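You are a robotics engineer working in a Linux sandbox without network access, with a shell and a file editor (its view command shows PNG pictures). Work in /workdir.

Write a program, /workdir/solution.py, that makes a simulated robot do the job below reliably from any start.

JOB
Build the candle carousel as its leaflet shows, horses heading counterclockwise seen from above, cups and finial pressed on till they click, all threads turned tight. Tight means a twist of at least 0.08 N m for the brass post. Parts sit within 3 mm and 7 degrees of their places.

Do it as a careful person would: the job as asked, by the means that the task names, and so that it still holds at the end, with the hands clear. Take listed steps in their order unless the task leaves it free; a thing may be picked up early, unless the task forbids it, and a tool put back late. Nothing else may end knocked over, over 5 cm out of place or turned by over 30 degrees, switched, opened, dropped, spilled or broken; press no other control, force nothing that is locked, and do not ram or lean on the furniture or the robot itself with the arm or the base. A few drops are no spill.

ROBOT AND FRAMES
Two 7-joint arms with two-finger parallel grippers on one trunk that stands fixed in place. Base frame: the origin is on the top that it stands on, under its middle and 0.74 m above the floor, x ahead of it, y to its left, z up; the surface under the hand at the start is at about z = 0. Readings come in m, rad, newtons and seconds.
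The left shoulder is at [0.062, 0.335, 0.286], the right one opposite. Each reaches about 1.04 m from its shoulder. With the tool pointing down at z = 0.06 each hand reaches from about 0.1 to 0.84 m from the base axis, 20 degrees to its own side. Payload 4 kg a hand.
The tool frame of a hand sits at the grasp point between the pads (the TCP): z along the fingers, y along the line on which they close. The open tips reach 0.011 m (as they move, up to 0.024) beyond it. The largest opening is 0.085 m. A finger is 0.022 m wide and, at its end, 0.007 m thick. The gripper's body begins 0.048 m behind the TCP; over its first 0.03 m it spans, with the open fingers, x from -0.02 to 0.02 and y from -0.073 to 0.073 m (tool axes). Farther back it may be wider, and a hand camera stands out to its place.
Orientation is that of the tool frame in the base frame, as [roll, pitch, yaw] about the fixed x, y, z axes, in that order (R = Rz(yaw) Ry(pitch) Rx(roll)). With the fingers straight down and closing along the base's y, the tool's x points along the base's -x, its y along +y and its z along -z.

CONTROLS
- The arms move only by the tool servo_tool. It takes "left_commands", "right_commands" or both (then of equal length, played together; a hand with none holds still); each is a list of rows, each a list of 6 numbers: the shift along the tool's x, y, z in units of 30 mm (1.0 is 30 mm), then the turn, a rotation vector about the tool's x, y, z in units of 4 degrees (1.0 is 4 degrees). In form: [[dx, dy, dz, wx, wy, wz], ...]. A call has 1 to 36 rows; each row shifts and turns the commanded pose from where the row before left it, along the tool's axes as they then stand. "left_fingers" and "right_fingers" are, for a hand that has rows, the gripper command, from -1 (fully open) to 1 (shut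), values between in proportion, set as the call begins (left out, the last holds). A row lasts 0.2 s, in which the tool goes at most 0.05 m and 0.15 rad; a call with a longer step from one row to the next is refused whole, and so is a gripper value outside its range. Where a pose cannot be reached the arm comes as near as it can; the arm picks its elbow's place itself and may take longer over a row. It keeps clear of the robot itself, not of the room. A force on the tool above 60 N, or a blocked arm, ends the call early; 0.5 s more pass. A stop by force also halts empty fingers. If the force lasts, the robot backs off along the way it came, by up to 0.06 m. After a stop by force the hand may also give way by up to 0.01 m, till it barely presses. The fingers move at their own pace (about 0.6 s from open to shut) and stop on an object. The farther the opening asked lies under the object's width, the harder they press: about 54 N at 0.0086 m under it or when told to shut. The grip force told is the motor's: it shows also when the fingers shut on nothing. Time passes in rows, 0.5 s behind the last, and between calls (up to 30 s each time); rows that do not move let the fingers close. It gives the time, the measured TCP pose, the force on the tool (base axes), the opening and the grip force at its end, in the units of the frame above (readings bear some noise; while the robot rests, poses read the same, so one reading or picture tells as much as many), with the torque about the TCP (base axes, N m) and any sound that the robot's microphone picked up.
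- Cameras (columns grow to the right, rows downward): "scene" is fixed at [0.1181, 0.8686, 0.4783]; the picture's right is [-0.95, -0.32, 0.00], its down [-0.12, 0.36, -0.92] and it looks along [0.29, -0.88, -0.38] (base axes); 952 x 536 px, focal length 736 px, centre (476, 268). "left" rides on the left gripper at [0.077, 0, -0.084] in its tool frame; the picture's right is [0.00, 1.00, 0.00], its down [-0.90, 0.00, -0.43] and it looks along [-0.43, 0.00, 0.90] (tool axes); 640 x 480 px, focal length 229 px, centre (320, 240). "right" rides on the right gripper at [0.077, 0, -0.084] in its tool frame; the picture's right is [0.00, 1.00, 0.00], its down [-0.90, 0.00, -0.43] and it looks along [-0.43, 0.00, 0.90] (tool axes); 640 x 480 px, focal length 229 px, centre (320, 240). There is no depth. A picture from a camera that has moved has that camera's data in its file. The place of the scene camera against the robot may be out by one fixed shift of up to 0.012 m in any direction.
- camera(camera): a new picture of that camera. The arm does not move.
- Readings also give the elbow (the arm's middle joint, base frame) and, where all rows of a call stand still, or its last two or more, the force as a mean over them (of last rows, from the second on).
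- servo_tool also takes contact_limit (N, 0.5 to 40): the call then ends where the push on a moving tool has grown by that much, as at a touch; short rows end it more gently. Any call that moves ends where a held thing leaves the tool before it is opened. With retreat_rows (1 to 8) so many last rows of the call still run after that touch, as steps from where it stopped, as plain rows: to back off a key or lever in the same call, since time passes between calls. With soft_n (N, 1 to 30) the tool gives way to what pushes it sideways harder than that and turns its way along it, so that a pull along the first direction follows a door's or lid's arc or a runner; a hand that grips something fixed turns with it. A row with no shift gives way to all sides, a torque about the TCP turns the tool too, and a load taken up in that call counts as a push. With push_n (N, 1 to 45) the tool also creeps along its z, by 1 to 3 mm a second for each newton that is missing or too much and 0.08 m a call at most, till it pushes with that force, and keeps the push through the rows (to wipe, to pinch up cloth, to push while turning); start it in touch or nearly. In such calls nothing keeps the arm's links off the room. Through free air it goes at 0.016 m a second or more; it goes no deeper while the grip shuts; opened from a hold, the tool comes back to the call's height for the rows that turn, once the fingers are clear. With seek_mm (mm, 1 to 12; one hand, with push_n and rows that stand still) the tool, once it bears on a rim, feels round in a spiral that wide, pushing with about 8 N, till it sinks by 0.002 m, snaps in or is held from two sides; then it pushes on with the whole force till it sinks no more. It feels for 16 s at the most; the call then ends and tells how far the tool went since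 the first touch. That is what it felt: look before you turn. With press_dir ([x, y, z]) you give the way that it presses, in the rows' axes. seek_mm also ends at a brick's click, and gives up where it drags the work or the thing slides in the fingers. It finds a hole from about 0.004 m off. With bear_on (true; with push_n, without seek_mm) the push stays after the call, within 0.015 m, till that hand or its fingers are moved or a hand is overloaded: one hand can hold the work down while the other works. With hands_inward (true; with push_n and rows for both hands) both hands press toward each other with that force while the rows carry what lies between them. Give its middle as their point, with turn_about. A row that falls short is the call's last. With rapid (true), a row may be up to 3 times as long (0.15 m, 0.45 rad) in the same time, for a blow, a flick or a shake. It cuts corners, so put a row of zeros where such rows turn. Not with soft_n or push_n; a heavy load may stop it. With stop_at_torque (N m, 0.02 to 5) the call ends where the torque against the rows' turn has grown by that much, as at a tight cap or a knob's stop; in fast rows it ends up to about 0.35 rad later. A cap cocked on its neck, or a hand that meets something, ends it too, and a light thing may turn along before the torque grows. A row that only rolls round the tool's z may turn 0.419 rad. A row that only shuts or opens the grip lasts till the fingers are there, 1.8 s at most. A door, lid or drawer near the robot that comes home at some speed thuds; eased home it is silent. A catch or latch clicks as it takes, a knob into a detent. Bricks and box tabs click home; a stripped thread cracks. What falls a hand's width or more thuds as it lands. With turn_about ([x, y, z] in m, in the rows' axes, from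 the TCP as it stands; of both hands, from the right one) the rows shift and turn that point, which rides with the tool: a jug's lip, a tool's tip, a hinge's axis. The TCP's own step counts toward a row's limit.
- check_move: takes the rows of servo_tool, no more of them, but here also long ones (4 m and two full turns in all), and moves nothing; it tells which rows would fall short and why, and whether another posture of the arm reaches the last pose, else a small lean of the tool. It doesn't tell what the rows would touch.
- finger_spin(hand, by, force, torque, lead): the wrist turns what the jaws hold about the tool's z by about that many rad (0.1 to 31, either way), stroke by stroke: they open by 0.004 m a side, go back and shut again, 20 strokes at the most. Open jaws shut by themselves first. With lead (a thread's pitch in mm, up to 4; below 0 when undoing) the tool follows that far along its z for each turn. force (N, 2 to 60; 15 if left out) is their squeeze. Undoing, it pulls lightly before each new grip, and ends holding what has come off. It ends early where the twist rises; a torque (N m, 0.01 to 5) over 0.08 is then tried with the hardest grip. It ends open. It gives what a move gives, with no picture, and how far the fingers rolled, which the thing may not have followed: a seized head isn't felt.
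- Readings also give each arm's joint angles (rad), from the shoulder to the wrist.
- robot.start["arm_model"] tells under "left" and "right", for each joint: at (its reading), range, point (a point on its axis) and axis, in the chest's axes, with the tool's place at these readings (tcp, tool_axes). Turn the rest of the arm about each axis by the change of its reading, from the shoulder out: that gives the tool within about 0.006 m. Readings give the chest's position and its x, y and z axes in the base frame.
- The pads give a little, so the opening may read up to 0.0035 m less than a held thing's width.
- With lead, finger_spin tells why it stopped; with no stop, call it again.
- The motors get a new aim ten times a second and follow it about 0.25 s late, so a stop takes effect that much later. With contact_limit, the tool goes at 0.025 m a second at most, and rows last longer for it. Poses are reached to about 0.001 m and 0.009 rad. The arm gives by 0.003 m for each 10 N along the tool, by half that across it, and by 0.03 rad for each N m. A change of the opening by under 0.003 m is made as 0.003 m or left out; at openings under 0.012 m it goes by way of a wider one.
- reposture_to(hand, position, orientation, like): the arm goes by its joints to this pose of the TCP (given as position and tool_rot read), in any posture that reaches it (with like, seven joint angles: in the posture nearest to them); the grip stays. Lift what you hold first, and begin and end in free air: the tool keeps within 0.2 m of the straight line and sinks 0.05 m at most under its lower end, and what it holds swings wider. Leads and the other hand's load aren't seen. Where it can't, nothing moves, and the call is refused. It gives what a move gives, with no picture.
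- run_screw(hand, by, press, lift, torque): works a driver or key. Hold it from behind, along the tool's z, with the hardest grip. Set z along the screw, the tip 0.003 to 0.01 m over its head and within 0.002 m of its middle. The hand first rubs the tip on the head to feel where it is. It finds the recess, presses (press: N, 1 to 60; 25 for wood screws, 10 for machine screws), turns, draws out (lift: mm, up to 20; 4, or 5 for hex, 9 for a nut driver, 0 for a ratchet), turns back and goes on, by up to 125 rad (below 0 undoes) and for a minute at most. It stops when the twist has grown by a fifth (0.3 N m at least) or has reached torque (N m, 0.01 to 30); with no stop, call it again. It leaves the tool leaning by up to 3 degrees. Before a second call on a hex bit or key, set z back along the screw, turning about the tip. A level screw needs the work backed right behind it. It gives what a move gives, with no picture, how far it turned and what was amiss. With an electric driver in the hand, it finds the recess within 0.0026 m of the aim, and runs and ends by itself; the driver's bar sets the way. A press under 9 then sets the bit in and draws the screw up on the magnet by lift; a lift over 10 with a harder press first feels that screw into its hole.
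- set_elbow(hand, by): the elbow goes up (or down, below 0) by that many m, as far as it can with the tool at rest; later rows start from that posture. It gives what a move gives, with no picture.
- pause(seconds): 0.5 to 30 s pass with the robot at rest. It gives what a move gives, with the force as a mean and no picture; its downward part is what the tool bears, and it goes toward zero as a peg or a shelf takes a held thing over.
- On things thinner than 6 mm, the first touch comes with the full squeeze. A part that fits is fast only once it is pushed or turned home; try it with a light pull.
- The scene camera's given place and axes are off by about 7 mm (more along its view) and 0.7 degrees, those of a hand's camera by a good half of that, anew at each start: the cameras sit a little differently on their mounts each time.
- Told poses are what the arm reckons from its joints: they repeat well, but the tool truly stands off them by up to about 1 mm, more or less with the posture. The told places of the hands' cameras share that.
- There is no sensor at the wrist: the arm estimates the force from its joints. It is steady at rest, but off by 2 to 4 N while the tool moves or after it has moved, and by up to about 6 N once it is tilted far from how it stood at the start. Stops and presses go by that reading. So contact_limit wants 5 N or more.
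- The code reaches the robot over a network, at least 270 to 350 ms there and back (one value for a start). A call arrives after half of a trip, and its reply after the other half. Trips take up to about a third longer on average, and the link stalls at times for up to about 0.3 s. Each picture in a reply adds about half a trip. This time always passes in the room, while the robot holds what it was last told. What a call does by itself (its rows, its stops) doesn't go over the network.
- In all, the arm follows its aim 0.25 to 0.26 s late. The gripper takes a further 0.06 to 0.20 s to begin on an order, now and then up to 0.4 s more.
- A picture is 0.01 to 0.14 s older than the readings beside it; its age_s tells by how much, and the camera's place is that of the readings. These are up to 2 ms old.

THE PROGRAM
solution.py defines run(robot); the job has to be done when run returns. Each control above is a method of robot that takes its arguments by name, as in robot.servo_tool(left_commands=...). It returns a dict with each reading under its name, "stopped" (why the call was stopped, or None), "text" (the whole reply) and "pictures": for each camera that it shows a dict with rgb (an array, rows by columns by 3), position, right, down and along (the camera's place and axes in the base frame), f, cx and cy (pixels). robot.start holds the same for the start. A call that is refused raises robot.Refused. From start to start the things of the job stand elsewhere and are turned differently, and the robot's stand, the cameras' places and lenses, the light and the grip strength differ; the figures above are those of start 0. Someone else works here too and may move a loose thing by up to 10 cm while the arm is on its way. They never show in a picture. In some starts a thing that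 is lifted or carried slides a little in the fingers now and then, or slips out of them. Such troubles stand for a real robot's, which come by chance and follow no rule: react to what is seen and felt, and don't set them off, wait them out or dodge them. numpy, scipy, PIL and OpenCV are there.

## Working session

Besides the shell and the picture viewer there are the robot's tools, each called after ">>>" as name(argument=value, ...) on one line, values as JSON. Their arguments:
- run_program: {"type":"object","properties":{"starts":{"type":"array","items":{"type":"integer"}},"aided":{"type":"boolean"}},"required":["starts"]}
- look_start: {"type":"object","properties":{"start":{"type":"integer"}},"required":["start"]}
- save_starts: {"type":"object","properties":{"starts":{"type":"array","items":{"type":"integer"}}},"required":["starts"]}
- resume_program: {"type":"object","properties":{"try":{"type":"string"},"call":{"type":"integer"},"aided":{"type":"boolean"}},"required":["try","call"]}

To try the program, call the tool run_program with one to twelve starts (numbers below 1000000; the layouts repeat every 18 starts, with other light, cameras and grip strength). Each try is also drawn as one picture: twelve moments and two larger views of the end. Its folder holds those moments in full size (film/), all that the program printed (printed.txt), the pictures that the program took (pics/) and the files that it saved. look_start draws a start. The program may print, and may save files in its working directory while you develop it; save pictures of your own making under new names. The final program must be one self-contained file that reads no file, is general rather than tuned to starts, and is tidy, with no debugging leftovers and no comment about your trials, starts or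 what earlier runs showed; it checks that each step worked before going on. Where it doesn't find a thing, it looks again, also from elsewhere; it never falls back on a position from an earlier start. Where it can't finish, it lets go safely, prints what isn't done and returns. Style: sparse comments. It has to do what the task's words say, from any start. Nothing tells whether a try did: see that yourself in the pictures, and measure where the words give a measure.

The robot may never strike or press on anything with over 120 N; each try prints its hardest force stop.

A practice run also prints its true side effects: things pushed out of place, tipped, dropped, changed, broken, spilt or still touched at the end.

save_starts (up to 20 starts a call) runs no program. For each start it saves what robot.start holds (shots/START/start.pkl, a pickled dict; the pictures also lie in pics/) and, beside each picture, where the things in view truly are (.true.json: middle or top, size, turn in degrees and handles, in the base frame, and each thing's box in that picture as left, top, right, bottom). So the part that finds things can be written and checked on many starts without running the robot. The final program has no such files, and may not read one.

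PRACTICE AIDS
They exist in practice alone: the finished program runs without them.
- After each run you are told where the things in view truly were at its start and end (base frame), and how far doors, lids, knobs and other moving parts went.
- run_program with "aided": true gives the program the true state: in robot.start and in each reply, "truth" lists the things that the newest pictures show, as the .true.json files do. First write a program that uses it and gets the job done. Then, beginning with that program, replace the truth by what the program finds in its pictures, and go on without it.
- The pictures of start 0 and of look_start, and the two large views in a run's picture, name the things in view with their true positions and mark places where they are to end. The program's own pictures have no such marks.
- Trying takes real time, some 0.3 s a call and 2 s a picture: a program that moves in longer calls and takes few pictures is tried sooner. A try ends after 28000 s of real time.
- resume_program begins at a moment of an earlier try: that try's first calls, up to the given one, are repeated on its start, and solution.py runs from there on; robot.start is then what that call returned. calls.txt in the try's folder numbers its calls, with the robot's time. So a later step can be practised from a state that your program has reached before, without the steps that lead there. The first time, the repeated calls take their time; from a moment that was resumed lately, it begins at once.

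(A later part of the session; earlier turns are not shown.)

```bash
cd /workdir; cat src/g_scene.py
```

```text
# ---------------------------------------------------------------- keeping track of the table

# In the leaflet's order: the height of a seated part's foot, how far above that it first meets what it goes on,
# how far above that it counts as having found its way in, and the hand's greatest tilt.
Seat = namedtuple('Seat', 'foot entry slack steepest', defaults=[STEEPEST])
SEATS = {'cup': Seat(0.022, 0.008, 0.004), 'post': Seat(0.022, 0.010, 0.0065, 0.05),
         'turntable': Seat(0.036, 0.158, 0.012), 'horse': Seat(0.040, 0.0075, 0.003),
         'candle': Seat(0.034, 0.014, 0.007), 'canopy': Seat(0.106, 0.088, 0.012),
         'fan': Seat(0.148, 0.046, 0.012), 'finial': Seat(0.1845, 0.0095, 0.005)}
POCKET_RADIUS = 0.0391
BASE_TOP, TURNTABLE_TOP = 0.022, 0.047
LARGE = ('base', 'turntable', 'canopy', 'fan', 'post', 'block')
FAST = ('base', 'cup', 'post', 'finial')
SPINNING = (('turntable', 'horse'), ('canopy',), ('fan',))
# Where each hand takes its pictures: x, y and yaw.
SURVEY = {'left': [(0.47, y, 0) for y in (0.72, 0.52, 0.32, 0.12)] + [(0.13, -0.05, -0.5)]
          + [(0.24, y, 0) for y in (0.12, 0.32, 0.52, 0.72)],
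          'right': [(0.47, y, 0) for y in (-0.62, -0.44, -0.26, -0.08)] + [(0.13, 0.1, 0.5)]
          + [(0.24, y, 0) for y in (-0.08, -0.26, -0.44, -0.62)]}
# Each further survey is shifted in x, y and z, and turned.
SURVEY_CHANGES = [(0, 0, 0, 0), (0.07, 0.09, -0.03, 0.7), (-0.04, -0.08, -0.05, -0.7), (0.03, 0.15, 0.03, 1.4)]


def around(point, reach):
    return point[:2] - reach, point[:2] + reach


class Scene:
    def __init__(self, robot):
        self.robot = robot
        readings = dict(robot.start)
        self.arms = [Arm(robot, side, readings) for side in ('left', 'right')]
        self.lenses = {arm: Lens(inverse(arm.pose) @ camera_pose(robot.start['pictures'][arm.side])) for arm in self.arms}
        feet = [frame((*arm.shoulder[:2], 0)) for arm in self.arms]
        self.fixed = [Thing('mast', np.eye(4), MAST)] + [Thing('pedestal', foot, PEDESTAL) for foot in feet]
        self.upper_arms = {arm: Thing('arm', foot, UPPER_ARM_AT_REST) for arm, foot in zip(self.arms, feet)}
        self.things, self.doubted, self.clutter = [], [], np.zeros((0, 3))
        self.first_things, self.first_views = [], []
        self.changes = itertools.cycle(SURVEY_CHANGES)

    def all_but(self, *things):
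        """What stands on the table, other than these things and those in a hand."""
        originals = [thing.original for thing in (*things, *(arm.load for arm in self.arms)) if thing]
        return [thing for thing in self.fixed + self.things if thing not in originals]

    def of_kind(self, kind, placed):
        return [thing for thing in self.things if thing.kind == kind and thing.placed == placed]

    @property
    def base(self):
        return next((thing for thing in self.things if thing.kind == 'base'), None)

    @property
    def work(self):
        return [thing for thing in self.things if thing.placed or thing.kind == 'base']

    def missing(self, kinds):
        counts = Counter({kind: COUNTS.get(kind, 1) for kind in kinds})
        return counts - Counter(thing.kind for thing in self.things)

    def to_do(self):
        return [kind for kind in SEATS if len(self.of_kind(kind, True)) < COUNTS[kind]]

    def seats(self, kind):
        if kind == 'horse':
            turntable = self.of_kind('turntable', True)[0].pose
            poses = [turntable @ spin(angle) @ upright((POCKET_RADIUS, 0, 0), PI / 2) for angle in POCKET_ANGLES]
        else:
            poses = [self.base.pose @ stud for stud in STUDS] if COUNTS[kind] == 4 else [self.base.pose]
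        return [shifted(pose, UP * (SEATS[kind].foot - pose[2, 3])) for pose in poses]

    def free_seats(self, kind):
        return [seat for seat in self.seats(kind)
                if all(norm((seat - part.pose)[:2, 3]) > 0.02 for part in self.of_kind(kind, True))]

    def room_for(self, part, arm=None):
        idle = [thing for other, thing in self.upper_arms.items() if arm and other is not arm]
        return Room(np.vstack([self.clutter] + [thing.points for thing in self.all_but(part) + idle]))

    def look(self, arm):
        picture = self.robot.camera(camera=arm.side)['pictures'][arm.side]
        return View(picture, self.lenses[arm], arm.opening, arm.held)

    def travel(self, arm, goal, opening=None):
        """Moves the hand through free air; False if there is no way."""
        width = arm.opening if opening is None else opening
        path, _ = self.room_for(None, arm).route(arm, arm.joints, arm.pose, goal, width, arm.load, bool(arm.load))
        if path:
            arm.servo(path + path[-1:], opening)
        return bool(path) and norm(arm.pose[:3, 3] - goal[:3, 3]) < 0.012 and norm(arm.reading('ft_force')) < 14

    def park(self, arm):
        if norm(arm.pose - arm.home) > 0.03 and not self.travel(arm, arm.home):
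            arm.rise(max(arm.home[2, 3] - arm.pose[2, 3], 0))
        if np.abs(arm.joints - arm.posture(arm.home)[0][0]).max() > 0.3:
            arm.reposture(arm.home)

    def tour(self, arm, poses):
        """Takes a picture from each of the poses that the hand can get to."""
        views = [self.look(arm) for pose in poses
                 if arm.posture(pose)[1][0] > 0 and self.travel(arm, pose, None if arm.load else 0.085)]
        if not arm.load:
            self.park(arm)
        return views

    def survey(self):
        dx, dy, dz, turn = next(self.changes)
        return [view for arm in self.arms for view in self.tour(arm, [
            tool_pose((x + dx, y + dy * arm.sign, 0.3 + dz), yaw + turn * arm.sign) for x, y, yaw in SURVEY[arm.side]])]

    def look_round(self, first, centre, stand=(0.07, 0.23)):
        """Pictures of a spot from several sides, each from higher up or farther off where there is no room."""
        views = []
        for arm in sorted(self.arms, key=lambda other: other is not first):
            if len(views) < 3 and (arm is first or not first.load):
                room = self.room_for(None, arm)
                stands = [(-0.12, 0.3)] if arm.load else [stand, (0.07, 0.23), (0.07, 0.28), (0, 0.3)]
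                sides = [[tool_pose((*centre[:2], z), yaw) @ frame((out, 0, 0)) for out, z in stands]
                         for yaw in heading(centre - arm.shoulder) + rad([-135, -45, 45, 135])]
                sides = [[pose for pose in side if arm.posture(pose)[1][0] > 0 and room.hand_gap(0.085, pose) > 0.025]
                         for side in sides]
                views += self.tour(arm, [side[0] for side in sides if side])
        return views

    def calibrate(self, arm, views):
        out = (self.base.middle - arm.shoulder)[:2]
        spot = arm.shoulder[:2] + out * min(1, 0.66 / norm(out))
        stops = [(-2.2, 0.2), (-0.75, 0.2), (0.75, 0.2), (2.2, 0.2), (1.5, 0.13), (0, 0.13), (-1.5, 0.13)]
        close = self.tour(arm, [tool_pose((*spot, z), heading(out) + yaw) for yaw, z in stops])
        lens, base = self.lenses[arm], self.base
        mine = [view for view in views if view.lens is lens and view.inside(view.project(base.middle), 20)]
        calibrate(lens, mine + close, base, self.all_but(base))
        return close

    def explore(self):
        for arm in self.arms[::-1]:
            arm.rise(max(arm.home[2, 3] - arm.pose[2, 3], 0))
            arm.reposture(arm.home)
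        self.first_views = self.survey()
        views = list(self.first_views)
        self.fixed += find_leaflets(views)
        self.things = detect(Counter(LARGE), views, self.fixed, least=0.3)
        if not self.base:
            views += self.survey() + self.survey()
            self.things = detect(Counter(LARGE), views, self.fixed, least=0.3)
        if self.base:
            for arm in self.arms:
                views += self.calibrate(arm, views)
        self.things = []
        for kinds in (LARGE, COUNTS):
            self.things += detect(self.missing(kinds), views, self.all_but())
        if self.missing(COUNTS):
            views += self.survey()
            self.things += detect(self.missing(COUNTS), views, self.all_but(), fallen=COUNTS)
        if not self.base:
            raise Trouble('the base is not in sight')
        self.clutter = find_clutter(views, self.all_but())
        self.first_things = [thing.at(thing.pose) for thing in self.all_but()]

    def move(self, things, motion):
        for thing in things:
            thing.pose = motion @ thing.pose

    def about_post(self, angle):
        return self.base.pose @ spin(angle) @ inverse(self.base.pose)

    def find_turn(self, things, views, span):
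        """Turns the things about the post, by up to the span, to where their outlines fit the pictures."""
        others = self.all_but(*things)

        def worth(angle):
            moved = [thing.at(self.about_post(angle) @ thing.pose) for thing in things]
            return edge_hits(moved, views, others).sum() + 10 * (angle == 0)

        count = int(np.ceil(span / 0.06))
        self.move(things, self.about_post(max(0.06 * np.arange(-count, count + 1), key=worth)))
        self.move(things, fit(things, views, others, [0.001, 0.001, 0, 0, 0, 0.06], self.base.pose, (4, 2)))

    def sight_work(self, views, span=0.36, reaches=(8, 4, 2)):
        """Measures anew where the base stands and how the parts on the post are turned; False if it is not there."""
        fast = [thing for thing in self.work if thing.kind in FAST]
        others = self.all_but(*fast)
        self.move(self.work, fit(fast, views, others, [0.004, 0.004, 0, 0, 0, 0.05], self.base.pose, reaches))
        for kinds in SPINNING:
            group = [thing for thing in self.work if thing.kind in kinds]
            if group:
                self.find_turn(group, views[:2], span if len(group) > 1 else PI / FOLDS[kinds[0]])
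        return snugness(fast, views, others) > 0.4

    def find_work(self, views):
        """Finds the base, with all that is on it, after it has been moved."""
        work, others, grid = self.work, self.all_but(*self.work), Grid(*around(self.base.middle, 0.25))

        def rim_fit(guess):
            motion = frame((guess.pose - self.base.pose)[:3, 3])
            base, shown = self.base.at(motion @ self.base.pose), best_views(guess, views, others)
            rest = others + [thing.at(motion @ thing.pose) for thing in work if thing is not self.base]
            nudge = fit([base], shown, rest, [0.01, 0.01, 0, 0, 0, 0], np.eye(4), (14, 8, 4))
            return snugness([base.at(nudge @ base.pose)], shown, rest), nudge @ motion, shown

        def worth(angle):
            things = [thing.at(self.about_post(angle) @ thing.pose) for thing in work]
            return sum(score(thing, shown[:2], others + [other for other in things if other is not thing])
                       for thing in things if thing.kind in ('base', 'cup')) - 0.02 * abs(angle)

        guesses = [self.base] + proposals('base', np.eye(4), grid, grid.colours(views, others), 5)
        _, motion, shown = max(map(rim_fit, guesses), key=lambda found: found[0])
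        self.move(work, motion)
        self.move(work, self.about_post(max(rad(np.arange(-180, 180, 4)), key=worth)))
        self.sight_work(shown, PI)

    def is_gone(self, thing, views):
        """Whether the pictures show that the thing is not as it was thought to be; if it is, it is measured anew."""
        others = self.all_but(thing)
        shown = [view for view in best_views(thing, views, others)
                 if agreement(thing, view, others)[1] > 0.6 and norm(thing.middle - view.pose[:3, 3]) < 0.5]
        if not shown:
            return False
        if thing.placed:
            wrong = [shifted(thing.pose, UP * SEATS[thing.kind].entry), thing.pose @ spin(PI)]
            quality, *rivals = (score(thing.at(pose), shown, others) for pose in [thing.pose] + wrong)
            return quality < max(0.15, max(rivals) - 0.05)
        seen = settle(thing, shown, others)
        if len(shown) > 1:
            thing.pose = seen.pose
        return score(seen, shown, others) < 0.25

    def on_the_work(self, views):
        """Poses, each with its score, of the missing parts on the base, on the turntable or on a seat."""
        known, wanted, middle, ranked = self.all_but(), self.missing(COUNTS), self.base.middle, []
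        decks = [(wanted, SHAPES['base'].high[0], BASE_TOP)]
        if self.to_do()[0] in ('horse', 'candle'):
            decks.append((wanted & Counter(horse=3, candle=4), SHAPES['turntable'].high[0], TURNTABLE_TOP))
        for kinds, radius, floor in decks:
            found = [(quality, thing) for quality, thing in candidates(kinds, views, known, around(middle, radius), COUNTS, floor)
                     if norm((thing.middle - middle)[:2]) < radius]
            ranked += found + list(leaning(found, views, known))
        for kind in set(wanted) & set(self.to_do()[:1]):
            folds = FOLDS.get(kind, 0)
            yaws = [0, PI] if kind == 'horse' else np.arange(0, 2 * PI / folds, 0.1) if folds else [0]
            for seat, yaw in itertools.product(self.free_seats(kind), yaws):
                thing = Thing(kind, shifted(seat, UP * SEATS[kind].slack * (kind in FAST)) @ spin(yaw), placed=True)
                ranked.append((score(thing, best_views(thing, views, known) or views, known), thing))
        return [(quality * ramp(snugness([thing], best_views(thing, views, known), known), 0.2, 0.45), thing)
                for quality, thing in ranked if quality > 0.3]

    def is_seated(self, part):
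        """Whether a part that has dropped on to a seat can stay as it is."""
        if not part.placed or part.kind in FAST:
            return False
        return part.kind != 'horse' or any(norm(part.pose - seat) < 0.2 for seat in self.seats('horse'))

    def is_doubted(self, part):
        return any(other.kind == part.kind and norm(other.middle - part.middle) < 0.02 for other in self.doubted)

    def is_decoy(self, part):
        """Whether something like the fallen part lay there from the outset, while all of its kind were elsewhere."""
        things = self.first_things
        if (lean(part.pose) < 0.1 or sum(thing.kind == part.kind for thing in things) < COUNTS[part.kind]
                or any(overlap(thing, part) for thing in things)):
            return False
        shown = best_views(part, self.first_views, things)
        return bool(shown) and score(part, shown, things) > 0.25

    def review(self, views, area, least, guesses=()):
        """Brings what is known up to date with the pictures, and returns the missing parts found in them."""
        shown = [view for view in best_views(self.base, views, self.all_but(self.base))
                 if agreement(self.base, view, [])[1] > 0.5]
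        if shown and not self.sight_work(shown, PI):
            self.find_work(views)
        for thing in self.all_but(*self.fixed):
            if (thing not in self.work or thing.kind in ('horse', 'candle')) and self.is_gone(thing, views):
                self.things.remove(thing)
        known, wanted = self.all_but(), self.missing(COUNTS)
        if not wanted:
            return []
        ranked = candidates(wanted, views, known, area, COUNTS)
        ranked += [(score(guess, best_views(guess, views, known) or views, known), guess) for guess in guesses]
        ranked += list(leaning(ranked, views, known)) + (self.on_the_work(views) if shown else [])
        ranked = [(least + (quality - least) * (0.1 if self.is_doubted(part) else 1), part) for quality, part in ranked
                  if quality > least and not self.is_decoy(part)]
        found = pick_out(ranked, wanted, known, least)
        for part in found:
            part.placed = self.is_seated(part)
            self.clutter = self.clutter[norm(self.clutter - part.middle, axis=1) > part.shape.radius + 0.005]
        self.things += found
        return found

    def search(self, arm, centre, least=0.42):
        """Looks round the spot, then over the whole table, and then closely at what has turned up."""
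        under_canopy = self.of_kind('canopy', True) and norm(centre - self.base.middle) < 0.01
        views = self.look_round(arm, centre, (0.14, 0.14) if under_canopy else (0.07, 0.23))
        found = self.review(views, around(centre, 0.3), least)
        if self.missing(COUNTS) and not arm.load:
            found += self.review(self.survey(), TABLE, least)
        for part in found:
            views = self.look_round(arm, part.middle, (0.07, part.middle[2] + 0.12)) if part in self.things else []
            if len(views) > 2:
                self.things.remove(part)
                self.review(views, around(part.middle, 0.08), least, [part])
```

```bash
cd /workdir; cat src/a_geom.py src/b_shapes.py src/c_arm.py
```

```text
"""Builds the candle carousel: cups, post, turntable, horses, candles, canopy, fan, finial."""
import itertools
from collections import Counter, namedtuple

import cv2
import numpy as np
from scipy import ndimage
from scipy.optimize import least_squares
from scipy.spatial import ConvexHull
from scipy.spatial.distance import cdist
from scipy.spatial.transform import Rotation

PI = np.pi
UP = np.array([0.0, 0.0, 1.0])
rad = np.radians
norm = np.linalg.norm


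class Trouble(Exception):
    """A step did not work."""


# ---------------------------------------------------------------- geometry

def frame(position=(0, 0, 0), turn=(0, 0, 0)):
    pose = np.eye(4)
    pose[:3, :3] = Rotation.from_rotvec(np.array(turn, float)).as_matrix()
    pose[:3, 3] = position
    return pose


def spin(angle):
    return frame(turn=(0, 0, angle))


def upright(position, yaw=0.0):
    return frame(position, (0, 0, yaw))


def tool_pose(position, yaw, tilt=0.0):
    """Fingers down, camera toward yaw; a positive tilt points the fingers toward yaw, camera on top."""
    return upright(position, yaw) @ frame(turn=(0, -tilt, 0)) @ frame(turn=(PI, 0, 0))


def inverse(pose):
    return np.linalg.inv(pose)


def apply(pose, points):
    return np.asarray(points, float) @ pose[:3, :3].T + pose[:3, 3]


def shifted(pose, shift):
    out = pose.copy()
    out[:3, 3] += shift
    return out


def rotvec(pose):
    return Rotation.from_matrix(pose[:3, :3]).as_rotvec()


def wrap(angle):
    return (angle + PI) % (2 * PI) - PI


def heading(vector):
    return np.arctan2(vector[1], vector[0])


def lean(pose):
    return np.arccos(np.clip(pose[2, 2], -1, 1))


def swing(start, end):
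    """Rotation vector of the shortest turn between two unit vectors."""
    axis = np.cross(start, end)
    return axis / max(norm(axis), 1e-9) * np.arctan2(norm(axis), np.dot(start, end))


def ring(radius, z, sides, centre=(0, 0)):
    a = np.arange(sides) * 2 * PI / sides
    return np.stack([centre[0] + radius * np.cos(a), centre[1] + radius * np.sin(a), np.full(sides, z)], 1)


def lathe(profile, sides=24, centre=(0, 0)):
    """Corners of a convex solid of revolution, from (radius, z) pairs."""
    return np.vstack([ring(r, z, sides, centre) for r, z in profile])


def cylinder(radius, low, high, sides=24, centre=(0, 0)):
    return lathe([(radius, low), (radius, high)], sides, centre)


def box(x, y, z):
    return np.array(list(itertools.product(x, y, z)), float)


def slab(outline, half):
    """An outline in x, z, drawn out along y."""
    return np.array([(x, y, z) for x, z in outline for y in (-half, half)], float)


class Shape:
    """A union of coloured convex solids, each given by its corners."""

    def __init__(self, solids, scale=0.001):
        self.colours = [colour for colour, _ in solids]
        self.corners = [np.asarray(corners, float) * scale for _, corners in solids]
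        self.hulls = [ConvexHull(corners) for corners in self.corners]
        planes = [np.unique(np.round(hull.equations, 7), axis=0) for hull in self.hulls]
        self.first = np.cumsum([0] + [len(p) for p in planes[:-1]])
        self.planes = np.vstack(planes).astype(np.float32)
        self.all_corners = np.vstack(self.corners)
        self.low, self.high = self.all_corners.min(0), self.all_corners.max(0)
        self.middle = (self.low + self.high) / 2
        self.radius = norm(self.all_corners - self.middle, axis=1).max()
        self.skins = {}

    def distances(self, points):
        """Lower bound of the distance from each point to each solid."""
        offsets = points.astype(np.float32) @ self.planes[:, :3].T + self.planes[:, 3]
        return np.maximum.reduceat(offsets, self.first, axis=1)

    def clearance(self, pose, points, reach=0.03):
        local = (points - pose[:3, 3]) @ pose[:3, :3]
        local = local[((local > self.low - reach) & (local < self.high + reach)).all(1)]
        return min(reach, self.distances(local).min()) if len(local) else reach

    def cast(self, origin, rays):
        """Distance to, and number of, the first solid that each ray meets."""
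        height = self.planes[:, :3] @ origin.astype(np.float32) + self.planes[:, 3]
        slope = rays.astype(np.float32) @ self.planes[:, :3].T
        slope[np.abs(slope) < 1e-9] = 1e-9
        t = -height / slope
        enter = np.maximum.reduceat(np.where(slope < 0, t, -np.inf), self.first, axis=1)
        leave = np.minimum.reduceat(np.where(slope > 0, t, np.inf), self.first, axis=1)
        enter[(enter >= leave) | (enter <= 0)] = np.inf
        return enter.min(1), enter.argmin(1)

    def skin(self, spacing):
        """Points over the outer surface."""
        if spacing not in self.skins:
            points = []
            for hull in self.hulls:
                for a, b, c in hull.points[hull.simplices]:
                    n = int(np.ceil(max(norm(a - b), norm(b - c), norm(c - a)) / spacing * 1.5))
                    i, j = np.triu_indices(n + 1)
                    points.append(a + np.outer(i / n, b - a) + np.outer(1 - j / n, c - a))
            points = np.vstack(points)
            points = points[np.argsort(-norm(points - self.middle, axis=1))]
            points = points[np.unique(np.round(points / spacing), axis=0, return_index=True)[1]]
            self.skins[spacing] = points[self.distances(points).min(1) > -0.0005]
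        return self.skins[spacing]


# ---------------------------------------------------------------- shapes, in mm

def tip_reach(opening):
    """How far the fingertips stand beyond the TCP, in m."""
    return 0.024 - 0.0572 + np.sqrt(0.0572 ** 2 - (opening / 2 - 0.006) ** 2)


def hand_shape(opening, made={}):
    gap = round(opening * 500)
    if gap not in made:
        tip = tip_reach(gap / 500) * 1000
        knuckle = (63 + gap * 0.24, -66 - gap * 0.55)

        def link(outline, half):
            return np.array([(x, y, z) for y, z in outline for x in (-half, half)])

        finger = [box((-11, 11), (gap, gap + 7.5), (tip - 38, tip)),
                  box((-8.5, 8.5), (gap + 7, gap + 14.5), (tip - 40, tip - 6)),
                  link([(gap + 2, tip - 37), (gap + 17, tip - 36), (gap + 31, tip - 42), (gap + 31, tip - 52),
                        (gap + 2, tip - 48)], 13.5),
                  link([(gap + 1, tip - 42), (gap + 13, tip - 44), (20, -82), (7, -78)], 19),
                  link([(gap + 19, tip - 48), (gap + 31, tip - 46), (knuckle[0], knuckle[1] + 5),
                        (knuckle[0], knuckle[1] - 6), (30, -95)], 16)]
        body = [link([(-15, -48), (15, -48), (40, -80), (40, -102), (-40, -102), (-40, -80)], 17),
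                cylinder(39, -165, -99, 12), cylinder(47, -350, -160, 12),
                slab([(62, -100), (87, -83), (101, -105), (78, -118)], 14),
                slab([(35, -108), (70, -97), (72, -108), (35, -122)], 8),
                box((30, 76), (-46, 46), (-167, -134)), box((-56, -28), (-22, 22), (-121, -82))]
        made[gap] = Shape([('black', s) for s in finger + [s * (1, -1, 1) for s in finger] + body])
    return made[gap]


MAST = Shape([('black', cylinder(52, 0, 50, 12)), ('black', cylinder(40, 50, 92, 12)),
              ('black', box((-130, 66), (-27, 27), (88, 116))),
              ('black', np.vstack([ring(22, 100, 8), ring(22, 800, 8, (-210, 0))]))])
PEDESTAL = Shape([('white', cylinder(48, 0, 200, 12)), ('white', cylinder(70, 200, 335, 12))])
UPPER_ARM_AT_REST = Shape([('white', cylinder(65, 335, 750, 12))])

STUDS = [upright((0.084 * np.cos(a), 0.084 * np.sin(a), 0.022)) for a in rad([45, 135, 225, 315])]
POCKET_ANGLES = rad([30, 150, 270])


def canopy_sector(number):
    a = rad(30 * number + np.linspace(0, 30, 4))
    return np.vstack([np.c_[r * np.cos(a), r * np.sin(a), np.full(4, z)]
                      for r, z in ((58, 0), (58, 8), (14, 29.6), (14, 0))])


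def fan_blade(number):
    flat = np.array([(x, y, z) for x, y in ((12, -2.4), (12, 2.4), (79.5, -14.5), (79.5, 15), (83.6, -11.5),
                                            (83.6, 12)) for z in (-1, 1)])
    return apply(spin(number * PI / 4) @ frame((0, 0, 8), (0.382, 0, 0)), flat)


BALL = np.linspace(-1.1, 1.5, 8)
SHAPES = {
    'base': Shape([('red', lathe([(105.7, 0), (105.7, 18.6), (102.5, 21.8)], 72)),
                   ('blue', cylinder(101.85, 21.7, 22, 72)), ('gold', cylinder(3.3, 22, 32, 12))]
                  + [('gold', cylinder(3, 22, 29.7, 12, stud[:2, 3] * 1000)) for stud in STUDS]),
    'cup': Shape([('gold', lathe([(13, 0), (17, 3.8)])), ('gold', cylinder(10.4, 3.8, 26))]),
    'post': Shape([('gold', cylinder(13.7, 0, 14)), ('gold', cylinder(5.85, 14, 161.5, 16)),
                   ('gold', cylinder(3.4, 161.5, 172, 12))]),
    'turntable': Shape([('gold', cylinder(55.6, 0, 11.3, 48)), ('red', cylinder(12, 11.3, 96.5)),
                        ('red', cylinder(9.4, 96.5, 134))]
                       + [('shade', apply(spin(a), box((31.4, 46.8), (-17.6, 17.6), (10.3, 11.4))))
                          for a in POCKET_ANGLES]),
    'horse': Shape([('green', box((-17, 17), (-7, 7), (0, 9))), ('red', box((-7, 2), (-6.3, 6.3), (32, 40)))]
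                   + [('white', slab(outline, 6)) for outline in (
                       [(-15.5, 9), (-10, 9), (-9, 29), (-16, 29)], [(5.5, 9), (11.3, 9), (11.3, 29), (5.5, 29)],
                       [(-16, 28), (14, 28), (14, 39), (-16, 39)], [(-22.5, 24), (-19.5, 24), (-16, 38), (-21, 37)],
                       [(11, 28), (17, 22), (20, 24), (20, 30), (14, 33)], [(2, 39), (14, 39), (14, 53), (9, 53)],
                       [(13, 47), (21, 42), (23.5, 45), (15, 54), (10, 57)])]),
    'candle': Shape([('red', lathe([(6.6, 0), (6.6, 47.7), (2.5, 51.6)]))]),
    'canopy': Shape([(('red', 'white')[k % 2], canopy_sector(k)) for k in range(12)]
                    + [('blue', cylinder(14.3, 28, 42))]),
    'fan': Shape([('gold', fan_blade(k)) for k in range(8)] + [('red', cylinder(15.7, 0, 26))]),
    'finial': Shape([('gold', cylinder(10.7, 0, 16)),
                     ('gold', lathe(zip(12.35 * np.cos(BALL), 28 + 12.35 * np.sin(BALL))))]),
    'block': Shape([('gold', box((-90, 90), (-19, 19), (0, 16)))]),
}
COUNTS = {'base': 1, 'turntable': 1, 'canopy': 1, 'fan': 1, 'post': 1, 'finial': 1, 'cup': 4, 'candle': 4, 'horse': 3}
FOLDS = {'base': 4, 'turntable': 3, 'canopy': 6, 'fan': 8, 'horse': 1, 'block': 2}
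FALLEN = {'cup': [(0, 103), (0, 180)], 'candle': [(0, 90)], 'post': [(0, 93.2)], 'turntable': [(0, 110.8)],
          'finial': [(0, 88)], 'horse': [(91, 0), (-91, 0), (0, 82), (0, -77), (0, -147), (0, 50), (0, -45)],
          'canopy': [(0, 142), (0, 180)], 'fan': [(0, 176)]}
STEADY = {kind: tips[:4 if kind == 'horse' else 1] for kind, tips in FALLEN.items()}


def resting(kind, tip=(0, 0)):
    """The part tipped by so many degrees about x and y, on the table with its middle over the origin."""
    pose = frame(turn=rad([*tip, 0]))
    middle = apply(pose, SHAPES[kind].middle) * any(tip)
    return shifted(pose, (-middle[0], -middle[1], -apply(pose, SHAPES[kind].all_corners)[:, 2].min()))


# ---------------------------------------------------------------- arms

UPPER_ARM, FOREARM, WRIST = 0.4208, 0.3144, 0.3099
ROW_SHIFT, ROW_TURN, MOST_ROWS = 0.03, rad(4), 36


def tip_and_yaw(pose):
    tip = swing(-UP, pose[:3, 2])
    return tip, heading((frame(turn=-tip) @ pose)[:3, 0])


def tilt_of(pose):
    return PI - lean(pose)


def shares(count):
    count = int(np.ceil(max(count, 1)))
    return np.arange(1, count + 1) / count


def blend(start, end, step=0.03, turn_step=0.12):
    """Poses along the straight line."""
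    shift, turn = end[:3, 3] - start[:3, 3], rotvec(end @ inverse(start))
    return [frame(start[:3, 3] + s * shift, s * turn) @ frame(turn=rotvec(start))
            for s in shares(max(norm(shift) / step, norm(turn) / turn_step))]


def through(corners, step):
    """Poses along straight lines from corner to corner."""
    poses = [pose for a, b in zip(corners, corners[1:]) if norm(a - b) > 1e-6 for pose in blend(a, b, step * 1.2, 0.14)]
    return poses or corners[-1:]


def rows_through(start, poses):
    steps = [inverse(a) @ b for a, b in zip([start] + poses, poses)]
    return [np.r_[step[:3, 3] / ROW_SHIFT, rotvec(step) / ROW_TURN].tolist() for step in steps]


class Arm:
    def __init__(self, robot, side, readings):
        self.robot, self.side, self.readings = robot, side, readings
        self.sign = 1 if side == 'left' else -1
        model, chest = robot.start['arm_model'][side], np.array(robot.start['chest position'])
        self.zero, self.limits = np.array(model['at']), np.array(model['range'])
        self.points, self.axes = np.array(model['point']) + chest, np.array(model['axis'])
        self.crosses = np.array([np.cross(np.eye(3), axis / norm(axis)) for axis in self.axes])
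        self.tool = frame(model['tcp'] + chest, Rotation.from_matrix(np.transpose(model['tool_axes'])).as_rotvec())
        self.shoulder = np.r_[self.points[0, :2], chest[2]]
        self.home = tool_pose(self.shoulder + (0.25, 0.25 * self.sign, 0.07), rad(45) * self.sign)
        self.load, self.width, self.sounds = None, 0.0, ''

    def reading(self, name):
        return np.array(self.readings[f'{self.side}_{name}'], float)

    @property
    def pose(self):
        return frame(self.reading('position'), Rotation.from_euler('xyz', self.reading('tool_rot')).as_rotvec())

    @property
    def joints(self):
        return self.reading('joint angles')

    @property
    def opening(self):
        return float(self.reading('width'))

    @property
    def down(self):
        return (-self.pose[2, :3]).tolist()

    @property
    def held(self):
        """The load, which is kept in the tool's frame, where it now is in the room."""
        return self.load and self.load.at(self.pose @ self.load.pose)

    @property
    def grips(self):
        return abs(self.opening - self.width) < 0.0035

    def chain(self, joints):
        """The tool's pose, and a point and the direction of each joint's axis."""
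        angles = (joints - self.zero)[:, None, None]
        turns = np.eye(3) + np.sin(angles) * self.crosses + (1 - np.cos(angles)) * self.crosses @ self.crosses
        links = np.tile(np.eye(4), (7, 1, 1))
        links[:, :3, :3], links[:, :3, 3] = turns, self.points - np.einsum('kij,kj->ki', turns, self.points)
        for k in range(1, 7):
            links[k] = links[k - 1] @ links[k]
        return (links[6] @ self.tool, np.einsum('kij,kj->ki', links[:, :3, :3], self.points) + links[:, :3, 3],
                np.einsum('kij,kj->ki', links[:, :3, :3], self.axes))

    def follow(self, joints, poses):
        """The joint angles that the arm will take along the poses; None near a limit or a singular posture."""
        track = [joints]
        margin = np.minimum(0.05, np.abs(self.limits - joints[:, None]) - 0.01)
        for pose in poses:
            for _ in range(2):
                tool, points, axes = self.chain(joints)
                jacobian = np.vstack([np.cross(axes, tool[:3, 3] - points).T, axes.T])
                turn = pose[:3, :3] @ tool[:3, :3].T
                miss = np.r_[pose[:3, 3] - tool[:3, 3], (turn - turn.T)[[2, 0, 1], [1, 2, 0]] / 2]
                joints = joints + jacobian.T @ np.linalg.solve(jacobian @ jacobian.T + 1e-5 * np.eye(6), miss)
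            if (((self.limits - joints[:, None]) * (-1, 1) < margin).any() or joints[3] < min(0.3, track[0][3] - 0.05)
                    or np.abs(joints - track[-1]).max() > 0.3):
                return None
            track.append(joints)
        return track[1:]

    def posture(self, poses):
        """For each pose the joint angles with the elbow up, and the room that they leave to the limits."""
        poses = np.reshape(poses, (-1, 4, 4))
        out = poses[:, :3, 3] - WRIST * poses[:, :3, 2] - self.shoulder
        span, azimuth = norm(out, axis=1), np.arctan2(out[:, 1], out[:, 0])
        bend = np.arccos(np.clip((span ** 2 - UPPER_ARM ** 2 - FOREARM ** 2) / (2 * UPPER_ARM * FOREARM), -1, 1))
        dip = np.arccos(out[:, 2] / span) + np.arctan2(UPPER_ARM * np.sin(bend), FOREARM + UPPER_ARM * np.cos(bend))
        m = Rotation.from_euler('ZY', np.stack([azimuth, dip], 1)).inv().as_matrix() @ poses[:, :3, :3]
        flip = np.where(m[:, 0, 2] < -np.abs(m[:, 1, 2]), -1, 1)
        twist, roll = np.arctan2(flip * m[:, 1, 2], flip * m[:, 0, 2]), np.arctan2(-flip * m[:, 2, 1], flip * m[:, 2, 0])
        pitch = flip * np.arccos(np.clip(m[:, 2, 2], -1, 1))
        room = np.min([(2.5 - bend) * 2, bend - 0.3, 2.3 - np.abs(azimuth), 2 - np.abs(pitch), 3 - np.abs(roll),
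                       0.15 + np.maximum(pitch, 0), np.hypot(out[:, 0], out[:, 1]) * 5 - 0.5], axis=0)
        return np.stack([-azimuth * self.sign, dip - bend, 0 * dip, bend, twist * self.sign, pitch,
                         roll * self.sign], 1), room

    def sweep(self, start, end, turns, step):
        """Poses that swing the wrist round the shoulder, with so many extra full turns of the hand."""
        ends = []
        for pose in (start, end):
            out = (pose[:3, 3] - WRIST * pose[:3, 2] - self.shoulder)[:2]
            tip, yaw = tip_and_yaw(spin(-heading(out)) @ pose)
            ends.append(np.array([heading(out), norm(out), pose[2, 3], tip[0], tip[1], yaw]))
        change = ends[1] - ends[0]
        change[5] = wrap(change[5]) + 2 * PI * turns
        radius = max(norm(pose[:2, 3] - self.shoulder[:2]) for pose in (start, end))
        way = norm([change[0] * radius, change[1], change[2]]) + WRIST * norm(change[3:5])
        poses = []
        for share in shares(max(way / step, (abs(change[0]) + norm(change[3:5]) + abs(change[5])) / 0.135)):
            azimuth, out, z, tip_x, tip_y, yaw = ends[0] + share * change
            pose = spin(azimuth) @ frame((out, 0, z), (tip_x, tip_y, 0)) @ tool_pose((0, 0, 0), yaw)
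            poses.append(shifted(pose, (*(self.shoulder + WRIST * pose[:3, 2])[:2], 0)))
        return poses

    def take(self, reply):
        self.readings.update({name: value for name, value in reply.items() if name.startswith(self.side)})
        self.sounds += str(reply.get('heard', ''))
        return reply

    def servo(self, poses, opening=None, **options):
        """Runs through the poses and returns the last reply; only a move that feels its way may end early."""
        if opening is not None:
            options[f'{self.side}_fingers'] = float(np.clip(1 - opening / 0.0425, -1, 1))
        for part in np.array_split(np.array(poses), -(-len(poses) // MOST_ROWS)):
            rows = rows_through(self.pose, list(part))
            if norm(rows[0][:3]) * ROW_SHIFT > 0.049 or norm(rows[0][3:]) * ROW_TURN > 0.149:
                raise Trouble('the arm fell short')
            reply = self.take(self.robot.servo_tool(**{f'{self.side}_commands': rows}, **options))
            if self.load and ('left the tool' in str(reply['stopped']) or self.opening < self.width - 0.005):
                raise Trouble(f'the {self.load.kind} slipped out')
            if reply['stopped'] and options.keys().isdisjoint({'contact_limit', 'push_n'}):
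                raise Trouble(reply['stopped'])
            if reply['stopped']:
                break
        return reply

    def line(self, goal, step=0.03, **options):
        return self.servo(blend(self.pose, goal, step), **options)

    def rise(self, height, step=0.02, **options):
        return self.line(shifted(self.pose, UP * height), step, **options)

    def stand(self, rows=3, **options):
        return self.servo([self.pose] * rows, **options)

    def reaches(self, legs):
        """Asks the robot whether it can follow the legs of a way."""
        spacing = sum(map(len, legs)) / (MOST_ROWS - len(legs))
        poses = [leg[int(round(s * len(leg))) - 1] for leg in legs for s in shares(len(leg) / max(spacing, 1))]
        try:
            reply = self.robot.check_move(**{f'{self.side}_commands': rows_through(self.pose, poses)})
        except self.robot.Refused:
            return False
        return 'fall short' not in reply['text']

    def reposture(self, pose):
        angles = Rotation.from_matrix(pose[:3, :3]).as_euler('xyz')
        self.take(self.robot.reposture_to(hand=self.side, position=pose[:3, 3].tolist(), orientation=angles.tolist(),
                                          like=self.posture(pose)[0][0].tolist()))
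```

```bash
cd /workdir; cat src/d_vision.py
```

```text
# ---------------------------------------------------------------- vision

COLOURS = ['none', 'black', 'white', 'red', 'blue', 'green', 'gold', 'shade', 'paper']


class Thing:
    def __init__(self, kind, pose, shape=None, original=None, placed=False):
        self.kind, self.pose, self.placed = kind, pose, placed
        self.shape = shape or SHAPES[kind]
        self.original = original or self

    @property
    def middle(self):
        return apply(self.pose, self.shape.middle)

    @property
    def bottom(self):
        return apply(self.pose, self.shape.all_corners)[:, 2].min()

    @property
    def points(self):
        return apply(self.pose, self.shape.skin(float(np.clip(self.shape.radius / 15, 0.003, 0.014))))

    def at(self, pose):
        return Thing(self.kind, pose, self.shape, self.original, self.placed)

    def anew(self):
        return Thing(self.kind, self.pose, placed=self.placed)


def ramp(value, low, high):
    return np.clip((value - low) / (high - low), 0, 1)


def camera_pose(picture):
    axes = np.array([picture['right'], picture['down'], picture['along']], float).T
    return frame(picture['position'], Rotation.from_matrix(axes).as_rotvec())


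def colour_maps(rgb):
    """The gain that balances the picture on the grey top, and how well each pixel fits each colour."""
    few = rgb[:330:4, ::4].reshape(-1, 3) + 1.0
    few = few[(few.min(1) > 35) & (few.max(1) < 245)]
    tint = np.log(few[:, [0, 2]] / few[:, [1]])
    cast, level = np.array([0.08, -0.04]), 110.0
    for width in (0.35, 0.2, 0.12, 0.08):
        grey = norm(tint - cast, axis=1) < width
        if grey.sum() > 50:
            cast, level = np.median(tint[grey], axis=0), np.median(few[grey, 1])
    gain = (110 / level / np.exp([cast[0], 0, cast[1]])).astype(np.float32)
    r, g, b = cv2.split(cv2.GaussianBlur((rgb * gain).astype(np.float32), (0, 0), 0.6))
    total = r + g + b + 25
    warm, yellow, light = (r - g) / total, (g - b) / total, np.log(total / 355)
    plain = 1 - ramp(np.hypot(warm, yellow), 0.05, 0.10)
    pale = 1 - ramp(np.hypot(warm, yellow), 0.09, 0.15)
    brighter, creamier = (v - cv2.blur(v * plain, (61, 61)) / (cv2.blur(plain, (61, 61)) + 1e-3)
                          for v in (light, warm + yellow))
    return gain, {'red': ramp(warm - 0.7 * np.maximum(yellow, 0), 0.05, 0.16),
                  'gold': ramp(yellow, 0.05, 0.13) * ramp(warm - yellow, 0.14, 0.06),
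                  'blue': ramp(-yellow, 0.04, 0.13) * ramp(-warm, -0.02, 0.02),
                  'green': ramp(-warm + 0.06 * ramp(light, -0.3, -0.8), 0.015, 0.06) * ramp(yellow, -0.03, 0.01),
                  'white': np.maximum(ramp(brighter, 0.0, 0.25), ramp(creamier, 0.015, 0.05)) * pale,
                  'paper': ramp(light, 0.15, 0.35) * pale,
                  'shade': -light, 'plain': plain}


def sample(image, pixels):
    if image.ndim == 3:
        return np.stack([sample(image[..., c], pixels) for c in range(3)], -1)
    flat = pixels.reshape(-1, 2).T[::-1]
    return ndimage.map_coordinates(image, flat, np.float32, order=1, mode='nearest').reshape(pixels.shape[:-1])


class View:
    """A picture from a hand's camera; the lens holds that camera's measured offset."""

    def __init__(self, picture, lens, opening, load=None):
        self.told, self.lens = camera_pose(picture), lens
        self.f, self.centre = picture['f'], np.array([picture['cx'], picture['cy']])
        self.rgb = np.asarray(picture['rgb'])
        self.gain, maps = colour_maps(self.rgb)
        self.packed = {name: np.clip(image * 64 + 64.5, 0, 255).astype(np.uint8) for name, image in maps.items()}
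        self.size = np.array(self.rgb.shape[1::-1])
        self.hand = Thing('hand', self.told @ inverse(lens.mount), hand_shape(opening))
        self.load = load

    def screens(self, thing=None):
        """The hand, and its load unless that is the thing looked at."""
        own = self.load and thing and thing.original is self.load.original
        return [self.hand] + [self.load] * bool(self.load and not own)

    @property
    def pose(self):
        return self.told @ self.lens.offset

    def project(self, points, pose=None):
        pose = self.pose if pose is None else pose
        local = (points - pose[:3, 3]) @ pose[:3, :3]
        return self.centre + self.f * local[..., :2] / np.maximum(local[..., 2:], 0.005)

    def inside(self, pixels, border=2):
        return ((pixels > border) & (pixels < self.size - 1 - border)).all(-1)

    def rays(self, pixels):
        local = np.c_[(pixels - self.centre) / self.f, np.ones(len(pixels))]
        return local / norm(local, axis=1)[:, None] @ self.pose[:3, :3].T

    def render(self, things, pixels):
        """For each pixel the number of the thing seen (or -1), its colour and its distance."""
        rays, eye = self.rays(pixels), self.pose[:3, 3]
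        owner, colour, depth = np.full(len(rays), -1), np.zeros(len(rays), int), np.full(len(rays), np.inf)
        for number, thing in enumerate(things):
            toward = thing.middle - eye
            near = np.flatnonzero(toward @ toward - (rays @ toward) ** 2 < thing.shape.radius ** 2)
            if len(near):
                distance, solid = thing.shape.cast(apply(inverse(thing.pose), eye), rays[near] @ thing.pose[:3, :3])
                hit = distance < depth[near]
                owner[near[hit]], depth[near[hit]] = number, distance[hit]
                colour[near[hit]] = np.array([COLOURS.index(c) for c in thing.shape.colours])[solid[hit]]
        return owner, colour, depth

    def cover(self, things, margin, spare=()):
        """Mask of the pixels that the hand and the things take up, but for the (kind, colour) pairs to spare."""
        mask, eye = np.zeros(self.rgb.shape[:2], np.uint8), self.pose
        for thing in sorted(things, key=lambda thing: (thing.kind != 'base', thing.kind != 'turntable')) + self.screens():
            for colour, corners in zip(thing.shape.colours, thing.shape.corners):
                points = apply(thing.pose, corners)
                points = points[(points - eye[:3, 3]) @ eye[:3, 2] > 0.02]
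                if len(points) > 2:
                    hull = cv2.convexHull(self.project(points).round().astype(np.int32))
                    cv2.fillConvexPoly(mask, hull, int((thing.kind, colour) not in spare))
        return cv2.dilate(mask, np.ones((2 * margin + 1,) * 2, np.uint8)) > 0

    def map(self, name):
        return self.packed[name] / np.float32(64) - 1

    def sample(self, name, pixels):
        return sample(self.rgb, pixels) * self.gain if name == 'rgb' else sample(self.packed[name], pixels) / 64 - 1


class Lens:
    def __init__(self, mount):
        self.mount, self.offset = mount, np.eye(4)


def outline(thing, view, others):
    """Visible points on the thing's colour borders: own coordinates, pixels, outward normals, colours."""
    found = []
    for colour, corners in zip(thing.shape.colours, thing.shape.corners):
        pixels = view.project(apply(thing.pose, corners))
        if not view.inside(pixels, -200).any():
            continue
        order = cv2.convexHull(pixels.astype(np.float32), returnPoints=False)[:, 0]
        order = np.r_[order, order[0]]
        sides = np.diff(pixels[order], axis=0)
        way = np.r_[0, np.cumsum(norm(sides, axis=1))]
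        count = int(np.clip(way[-1] / 2, 6, 140))
        at = (np.arange(count) + 0.5) * way[-1] / count
        k = np.clip(np.searchsorted(way, at) - 1, 0, len(sides) - 1)
        share = ((at - way[k]) / (way[k + 1] - way[k]))[:, None]
        normals = sides[k][:, ::-1] * (1, -1) / norm(sides[k], axis=1)[:, None]
        found.append(np.c_[corners[order[k]] * (1 - share) + corners[order[k + 1]] * share, normals,
                           np.full(count, COLOURS.index(colour))])
    if not found:
        return np.zeros((0, 3)), np.zeros((0, 2)), np.zeros((0, 2)), np.zeros(0, int)
    found = np.vstack(found)
    points, normals, colours = found[:, :3], found[:, 3:5], found[:, 5].astype(int)
    world = apply(thing.pose, points)
    pixels, distance = view.project(world), norm(world - view.pose[:3, 3], axis=1)
    owner, colour, depth = (v.reshape(4, -1) for v in view.render(
        [thing] + view.screens(thing) + others, np.vstack([pixels + t * normals for t in (-0.5, -2, 1, 3)])))
    seen = (view.inside(pixels, 4) & (owner[0] == 0) & (colour[0] == colours) & (owner[1] != 1)
            & (depth[0] > distance - 0.008) & (colour[2] != colours) & (colour[3] != colours)
            & ((owner[2:] <= 0) | (depth[2:] > distance - 0.002)).all(0))
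    return points[seen], pixels[seen], normals[seen], colours[seen]


def find_edges(view, pixels, normals, colours, reach):
    """Where each colour ends along its normal, and how clearly."""
    steps = np.arange(-reach - 3, reach + 3.01, 0.5)
    line = pixels[:, None] + steps[:, None] * normals[:, None]
    side = normals[:, None, ::-1] * (0.8, -0.8)
    profile = np.zeros(line.shape[:2])
    for colour in np.unique(colours):
        k = colours == colour
        profile[k] = sum(view.sample(COLOURS[colour], line[k] + s * side[k]) for s in (-1, 0, 1)) / 3
    profile[colours == COLOURS.index('shade')] *= 3
    fall = np.minimum(profile[:, 3:-9] - profile[:, 9:-3], 1.5)
    k = colours == COLOURS.index('white')
    if k.any():
        rgb = np.log(view.sample('rgb', line[k]) + 20)
        fall[k] = np.minimum(norm(rgb[:, 4:-8] - rgb[:, 8:-4], axis=2) * 2, 0.5)
    best = (fall * np.exp(-0.5 * (steps[6:-6] / (reach + 1)) ** 2)).argmax(1)
    rows = np.arange(len(best))
    strength, offset = fall[rows, best], steps[6:-6][best]
    window = np.linspace(-2, 2, 9)
    for _ in range(2):
        rgb = view.sample('rgb', pixels[:, None] + (offset[:, None] + window)[..., None] * normals[:, None])
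        change = np.einsum('ijk,ik->ij', np.diff(rgb, axis=1), rgb[:, -1] - rgb[:, 0]).clip(0) ** 2 + 1e-6
        offset = offset + (change @ (window[1:] - 0.25) / change.sum(1)).clip(-0.75, 0.75)
    return offset, ramp(strength, 0.2, 0.6)


def match(thing, view, others, reach):
    points, pixels, normals, colours = outline(thing, view, others)
    offset, weight = find_edges(view, pixels, normals, colours, reach) if len(points) else (np.zeros(0),) * 2
    return points, normals, (pixels * normals).sum(1) + offset, weight


def misses(view, camera, pose, matched):
    points, normals, target, weight = matched
    return ((view.project(apply(pose, points), camera) * normals).sum(1) - target) * weight


def tamed(miss, reach):
    """Pixel misses in standard deviations, with outliers damped and no view counting for too much."""
    knee = 0.3 * reach
    return np.sign(miss) * knee * np.sqrt(np.log1p((miss / knee) ** 2)) / 0.3 / np.sqrt(1 + len(miss) / 40)


def fit(things, views, others, doubt, pivot, reaches=(6, 3, 2)):
    """The motion that best lays the things' outlines on the pictures' edges. Doubt: along the pivot's axes."""
    doubt = np.array(doubt, float)
    free = np.flatnonzero(doubt)

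    def motion(x):
        change = np.zeros(6)
        change[free] = x * doubt[free]
        return pivot @ frame(change[:3], change[3:]) @ inverse(pivot)

    x = np.zeros(len(free))
    for reach in reaches:
        moved = [thing.at(motion(x) @ thing.pose) for thing in things]
        pairs = [(view, view.pose, thing.pose, match(mine, view, others + [t for t in moved if t is not mine], reach))
                 for thing, mine in zip(things, moved) for view in views]

        def cost(x):
            move = motion(x)
            return np.concatenate([tamed(misses(view, camera, move @ pose, m), reach)
                                   for view, camera, pose, m in pairs] + [x])

        x = least_squares(cost, x, max_nfev=10).x
    return motion(x)


def agreement(thing, view, others):
    """How well the picture's colours cover the thing and end at its outline (0 to 1), and how much is seen."""
    corners = view.project(apply(thing.pose, thing.shape.all_corners))
    pad = max(3.5, 0.005 * view.f / norm(thing.middle - view.pose[:3, 3]))
    low, high = np.maximum(corners.min(0) - pad, 0), np.minimum(corners.max(0) + pad, view.size - 1)
    if (high - low).min() < 3 or (thing.middle - view.pose[:3, 3]) @ view.pose[:3, 2] < 0.03:
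        return 0.0, 0.0
    step = max(1.0, np.sqrt(np.prod(high - low) / 1200))
    grid = np.stack(np.meshgrid(np.arange(low[0], high[0], step), np.arange(low[1], high[1], step)), -1)
    pixels = grid.reshape(-1, 2)
    whole = view.render([thing], pixels)[0] == 0
    near = ndimage.distance_transform_edt(~whole.reshape(grid.shape[:2])).ravel() <= max(pad / step, 1)
    owner, colour, _ = view.render([thing] + view.screens(thing) + others, pixels[near])
    total = weights = 0.0
    for name in set(thing.shape.colours) - {'shade'}:
        same = (colour == COLOURS.index(name)) | ((colour == COLOURS.index('shade')) & (name == 'gold'))
        mine, clear = (owner == 0) & same, (owner <= 0) | ((owner > 1) & ~same & ~whole[near])
        if mine.any():
            seen = view.sample(name, pixels[near])
            weight = np.sqrt(mine.sum()) * (0.6 if name == 'white' else 1)
            beside = clear & ~mine
            total += weight * (seen[mine].mean() - seen[beside].sum() / min(beside.sum() + 1, 2 * mine.sum() + 40))
            weights += weight
    in_frame = view.inside(corners, 0).mean()
    return total / max(weights, 1e-9), in_frame * (owner == 0).sum() / max(whole.sum(), 1)


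def score(thing, views, others):
    """Mean agreement over the views that show the thing."""
    quality, seen = np.array([agreement(thing, view, others) for view in views]).T
    return float(quality @ seen ** 2 / (seen @ seen + 0.02))


def edge_hits(things, views, others):
    """For each visible point on the things' outlines, how clearly it lies on an edge in the picture."""
    hits = [np.zeros(10)]
    for thing, view in itertools.product(things, views):
        points, pixels, normals, colours = outline(thing, view, others + [t for t in things if t is not thing])
        if len(points):
            offset, weight = find_edges(view, pixels, normals, colours, 3)
            hits.append(weight * (np.abs(offset) < 1.5))
    return np.concatenate(hits)


def snugness(things, views, others):
    return float(edge_hits(things, views, others).mean())


def calibrate(lens, views, base, others, reaches=(14, 8, 4, 2, 2)):
    """Finds the camera's offset on its mount from views of the base taken all round."""
    doubt = np.array([0.004] * 3 + [0.008] * 3 + [0.01, 0.01, 0.05])
    start, x = base.pose, np.zeros(9)

    def posed(x):
        v = x * doubt
        return frame(v[:3], v[3:6]), shifted(start, (v[6], v[7], 0)) @ spin(v[8])

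    for reach in reaches:
        pairs = [(view, match(base, view, others, reach)) for view in views]

        def cost(x):
            offset, pose = posed(x)
            return np.concatenate([tamed(misses(v, v.told @ offset, pose, m), reach) for v, m in pairs] + [x])

        x = least_squares(cost, x, max_nfev=10).x
        lens.offset, base.pose = posed(x)
    return float(np.median(np.abs(np.concatenate([misses(v, v.pose, base.pose, m)[m[3] > 0] for v, m in pairs]))))
```

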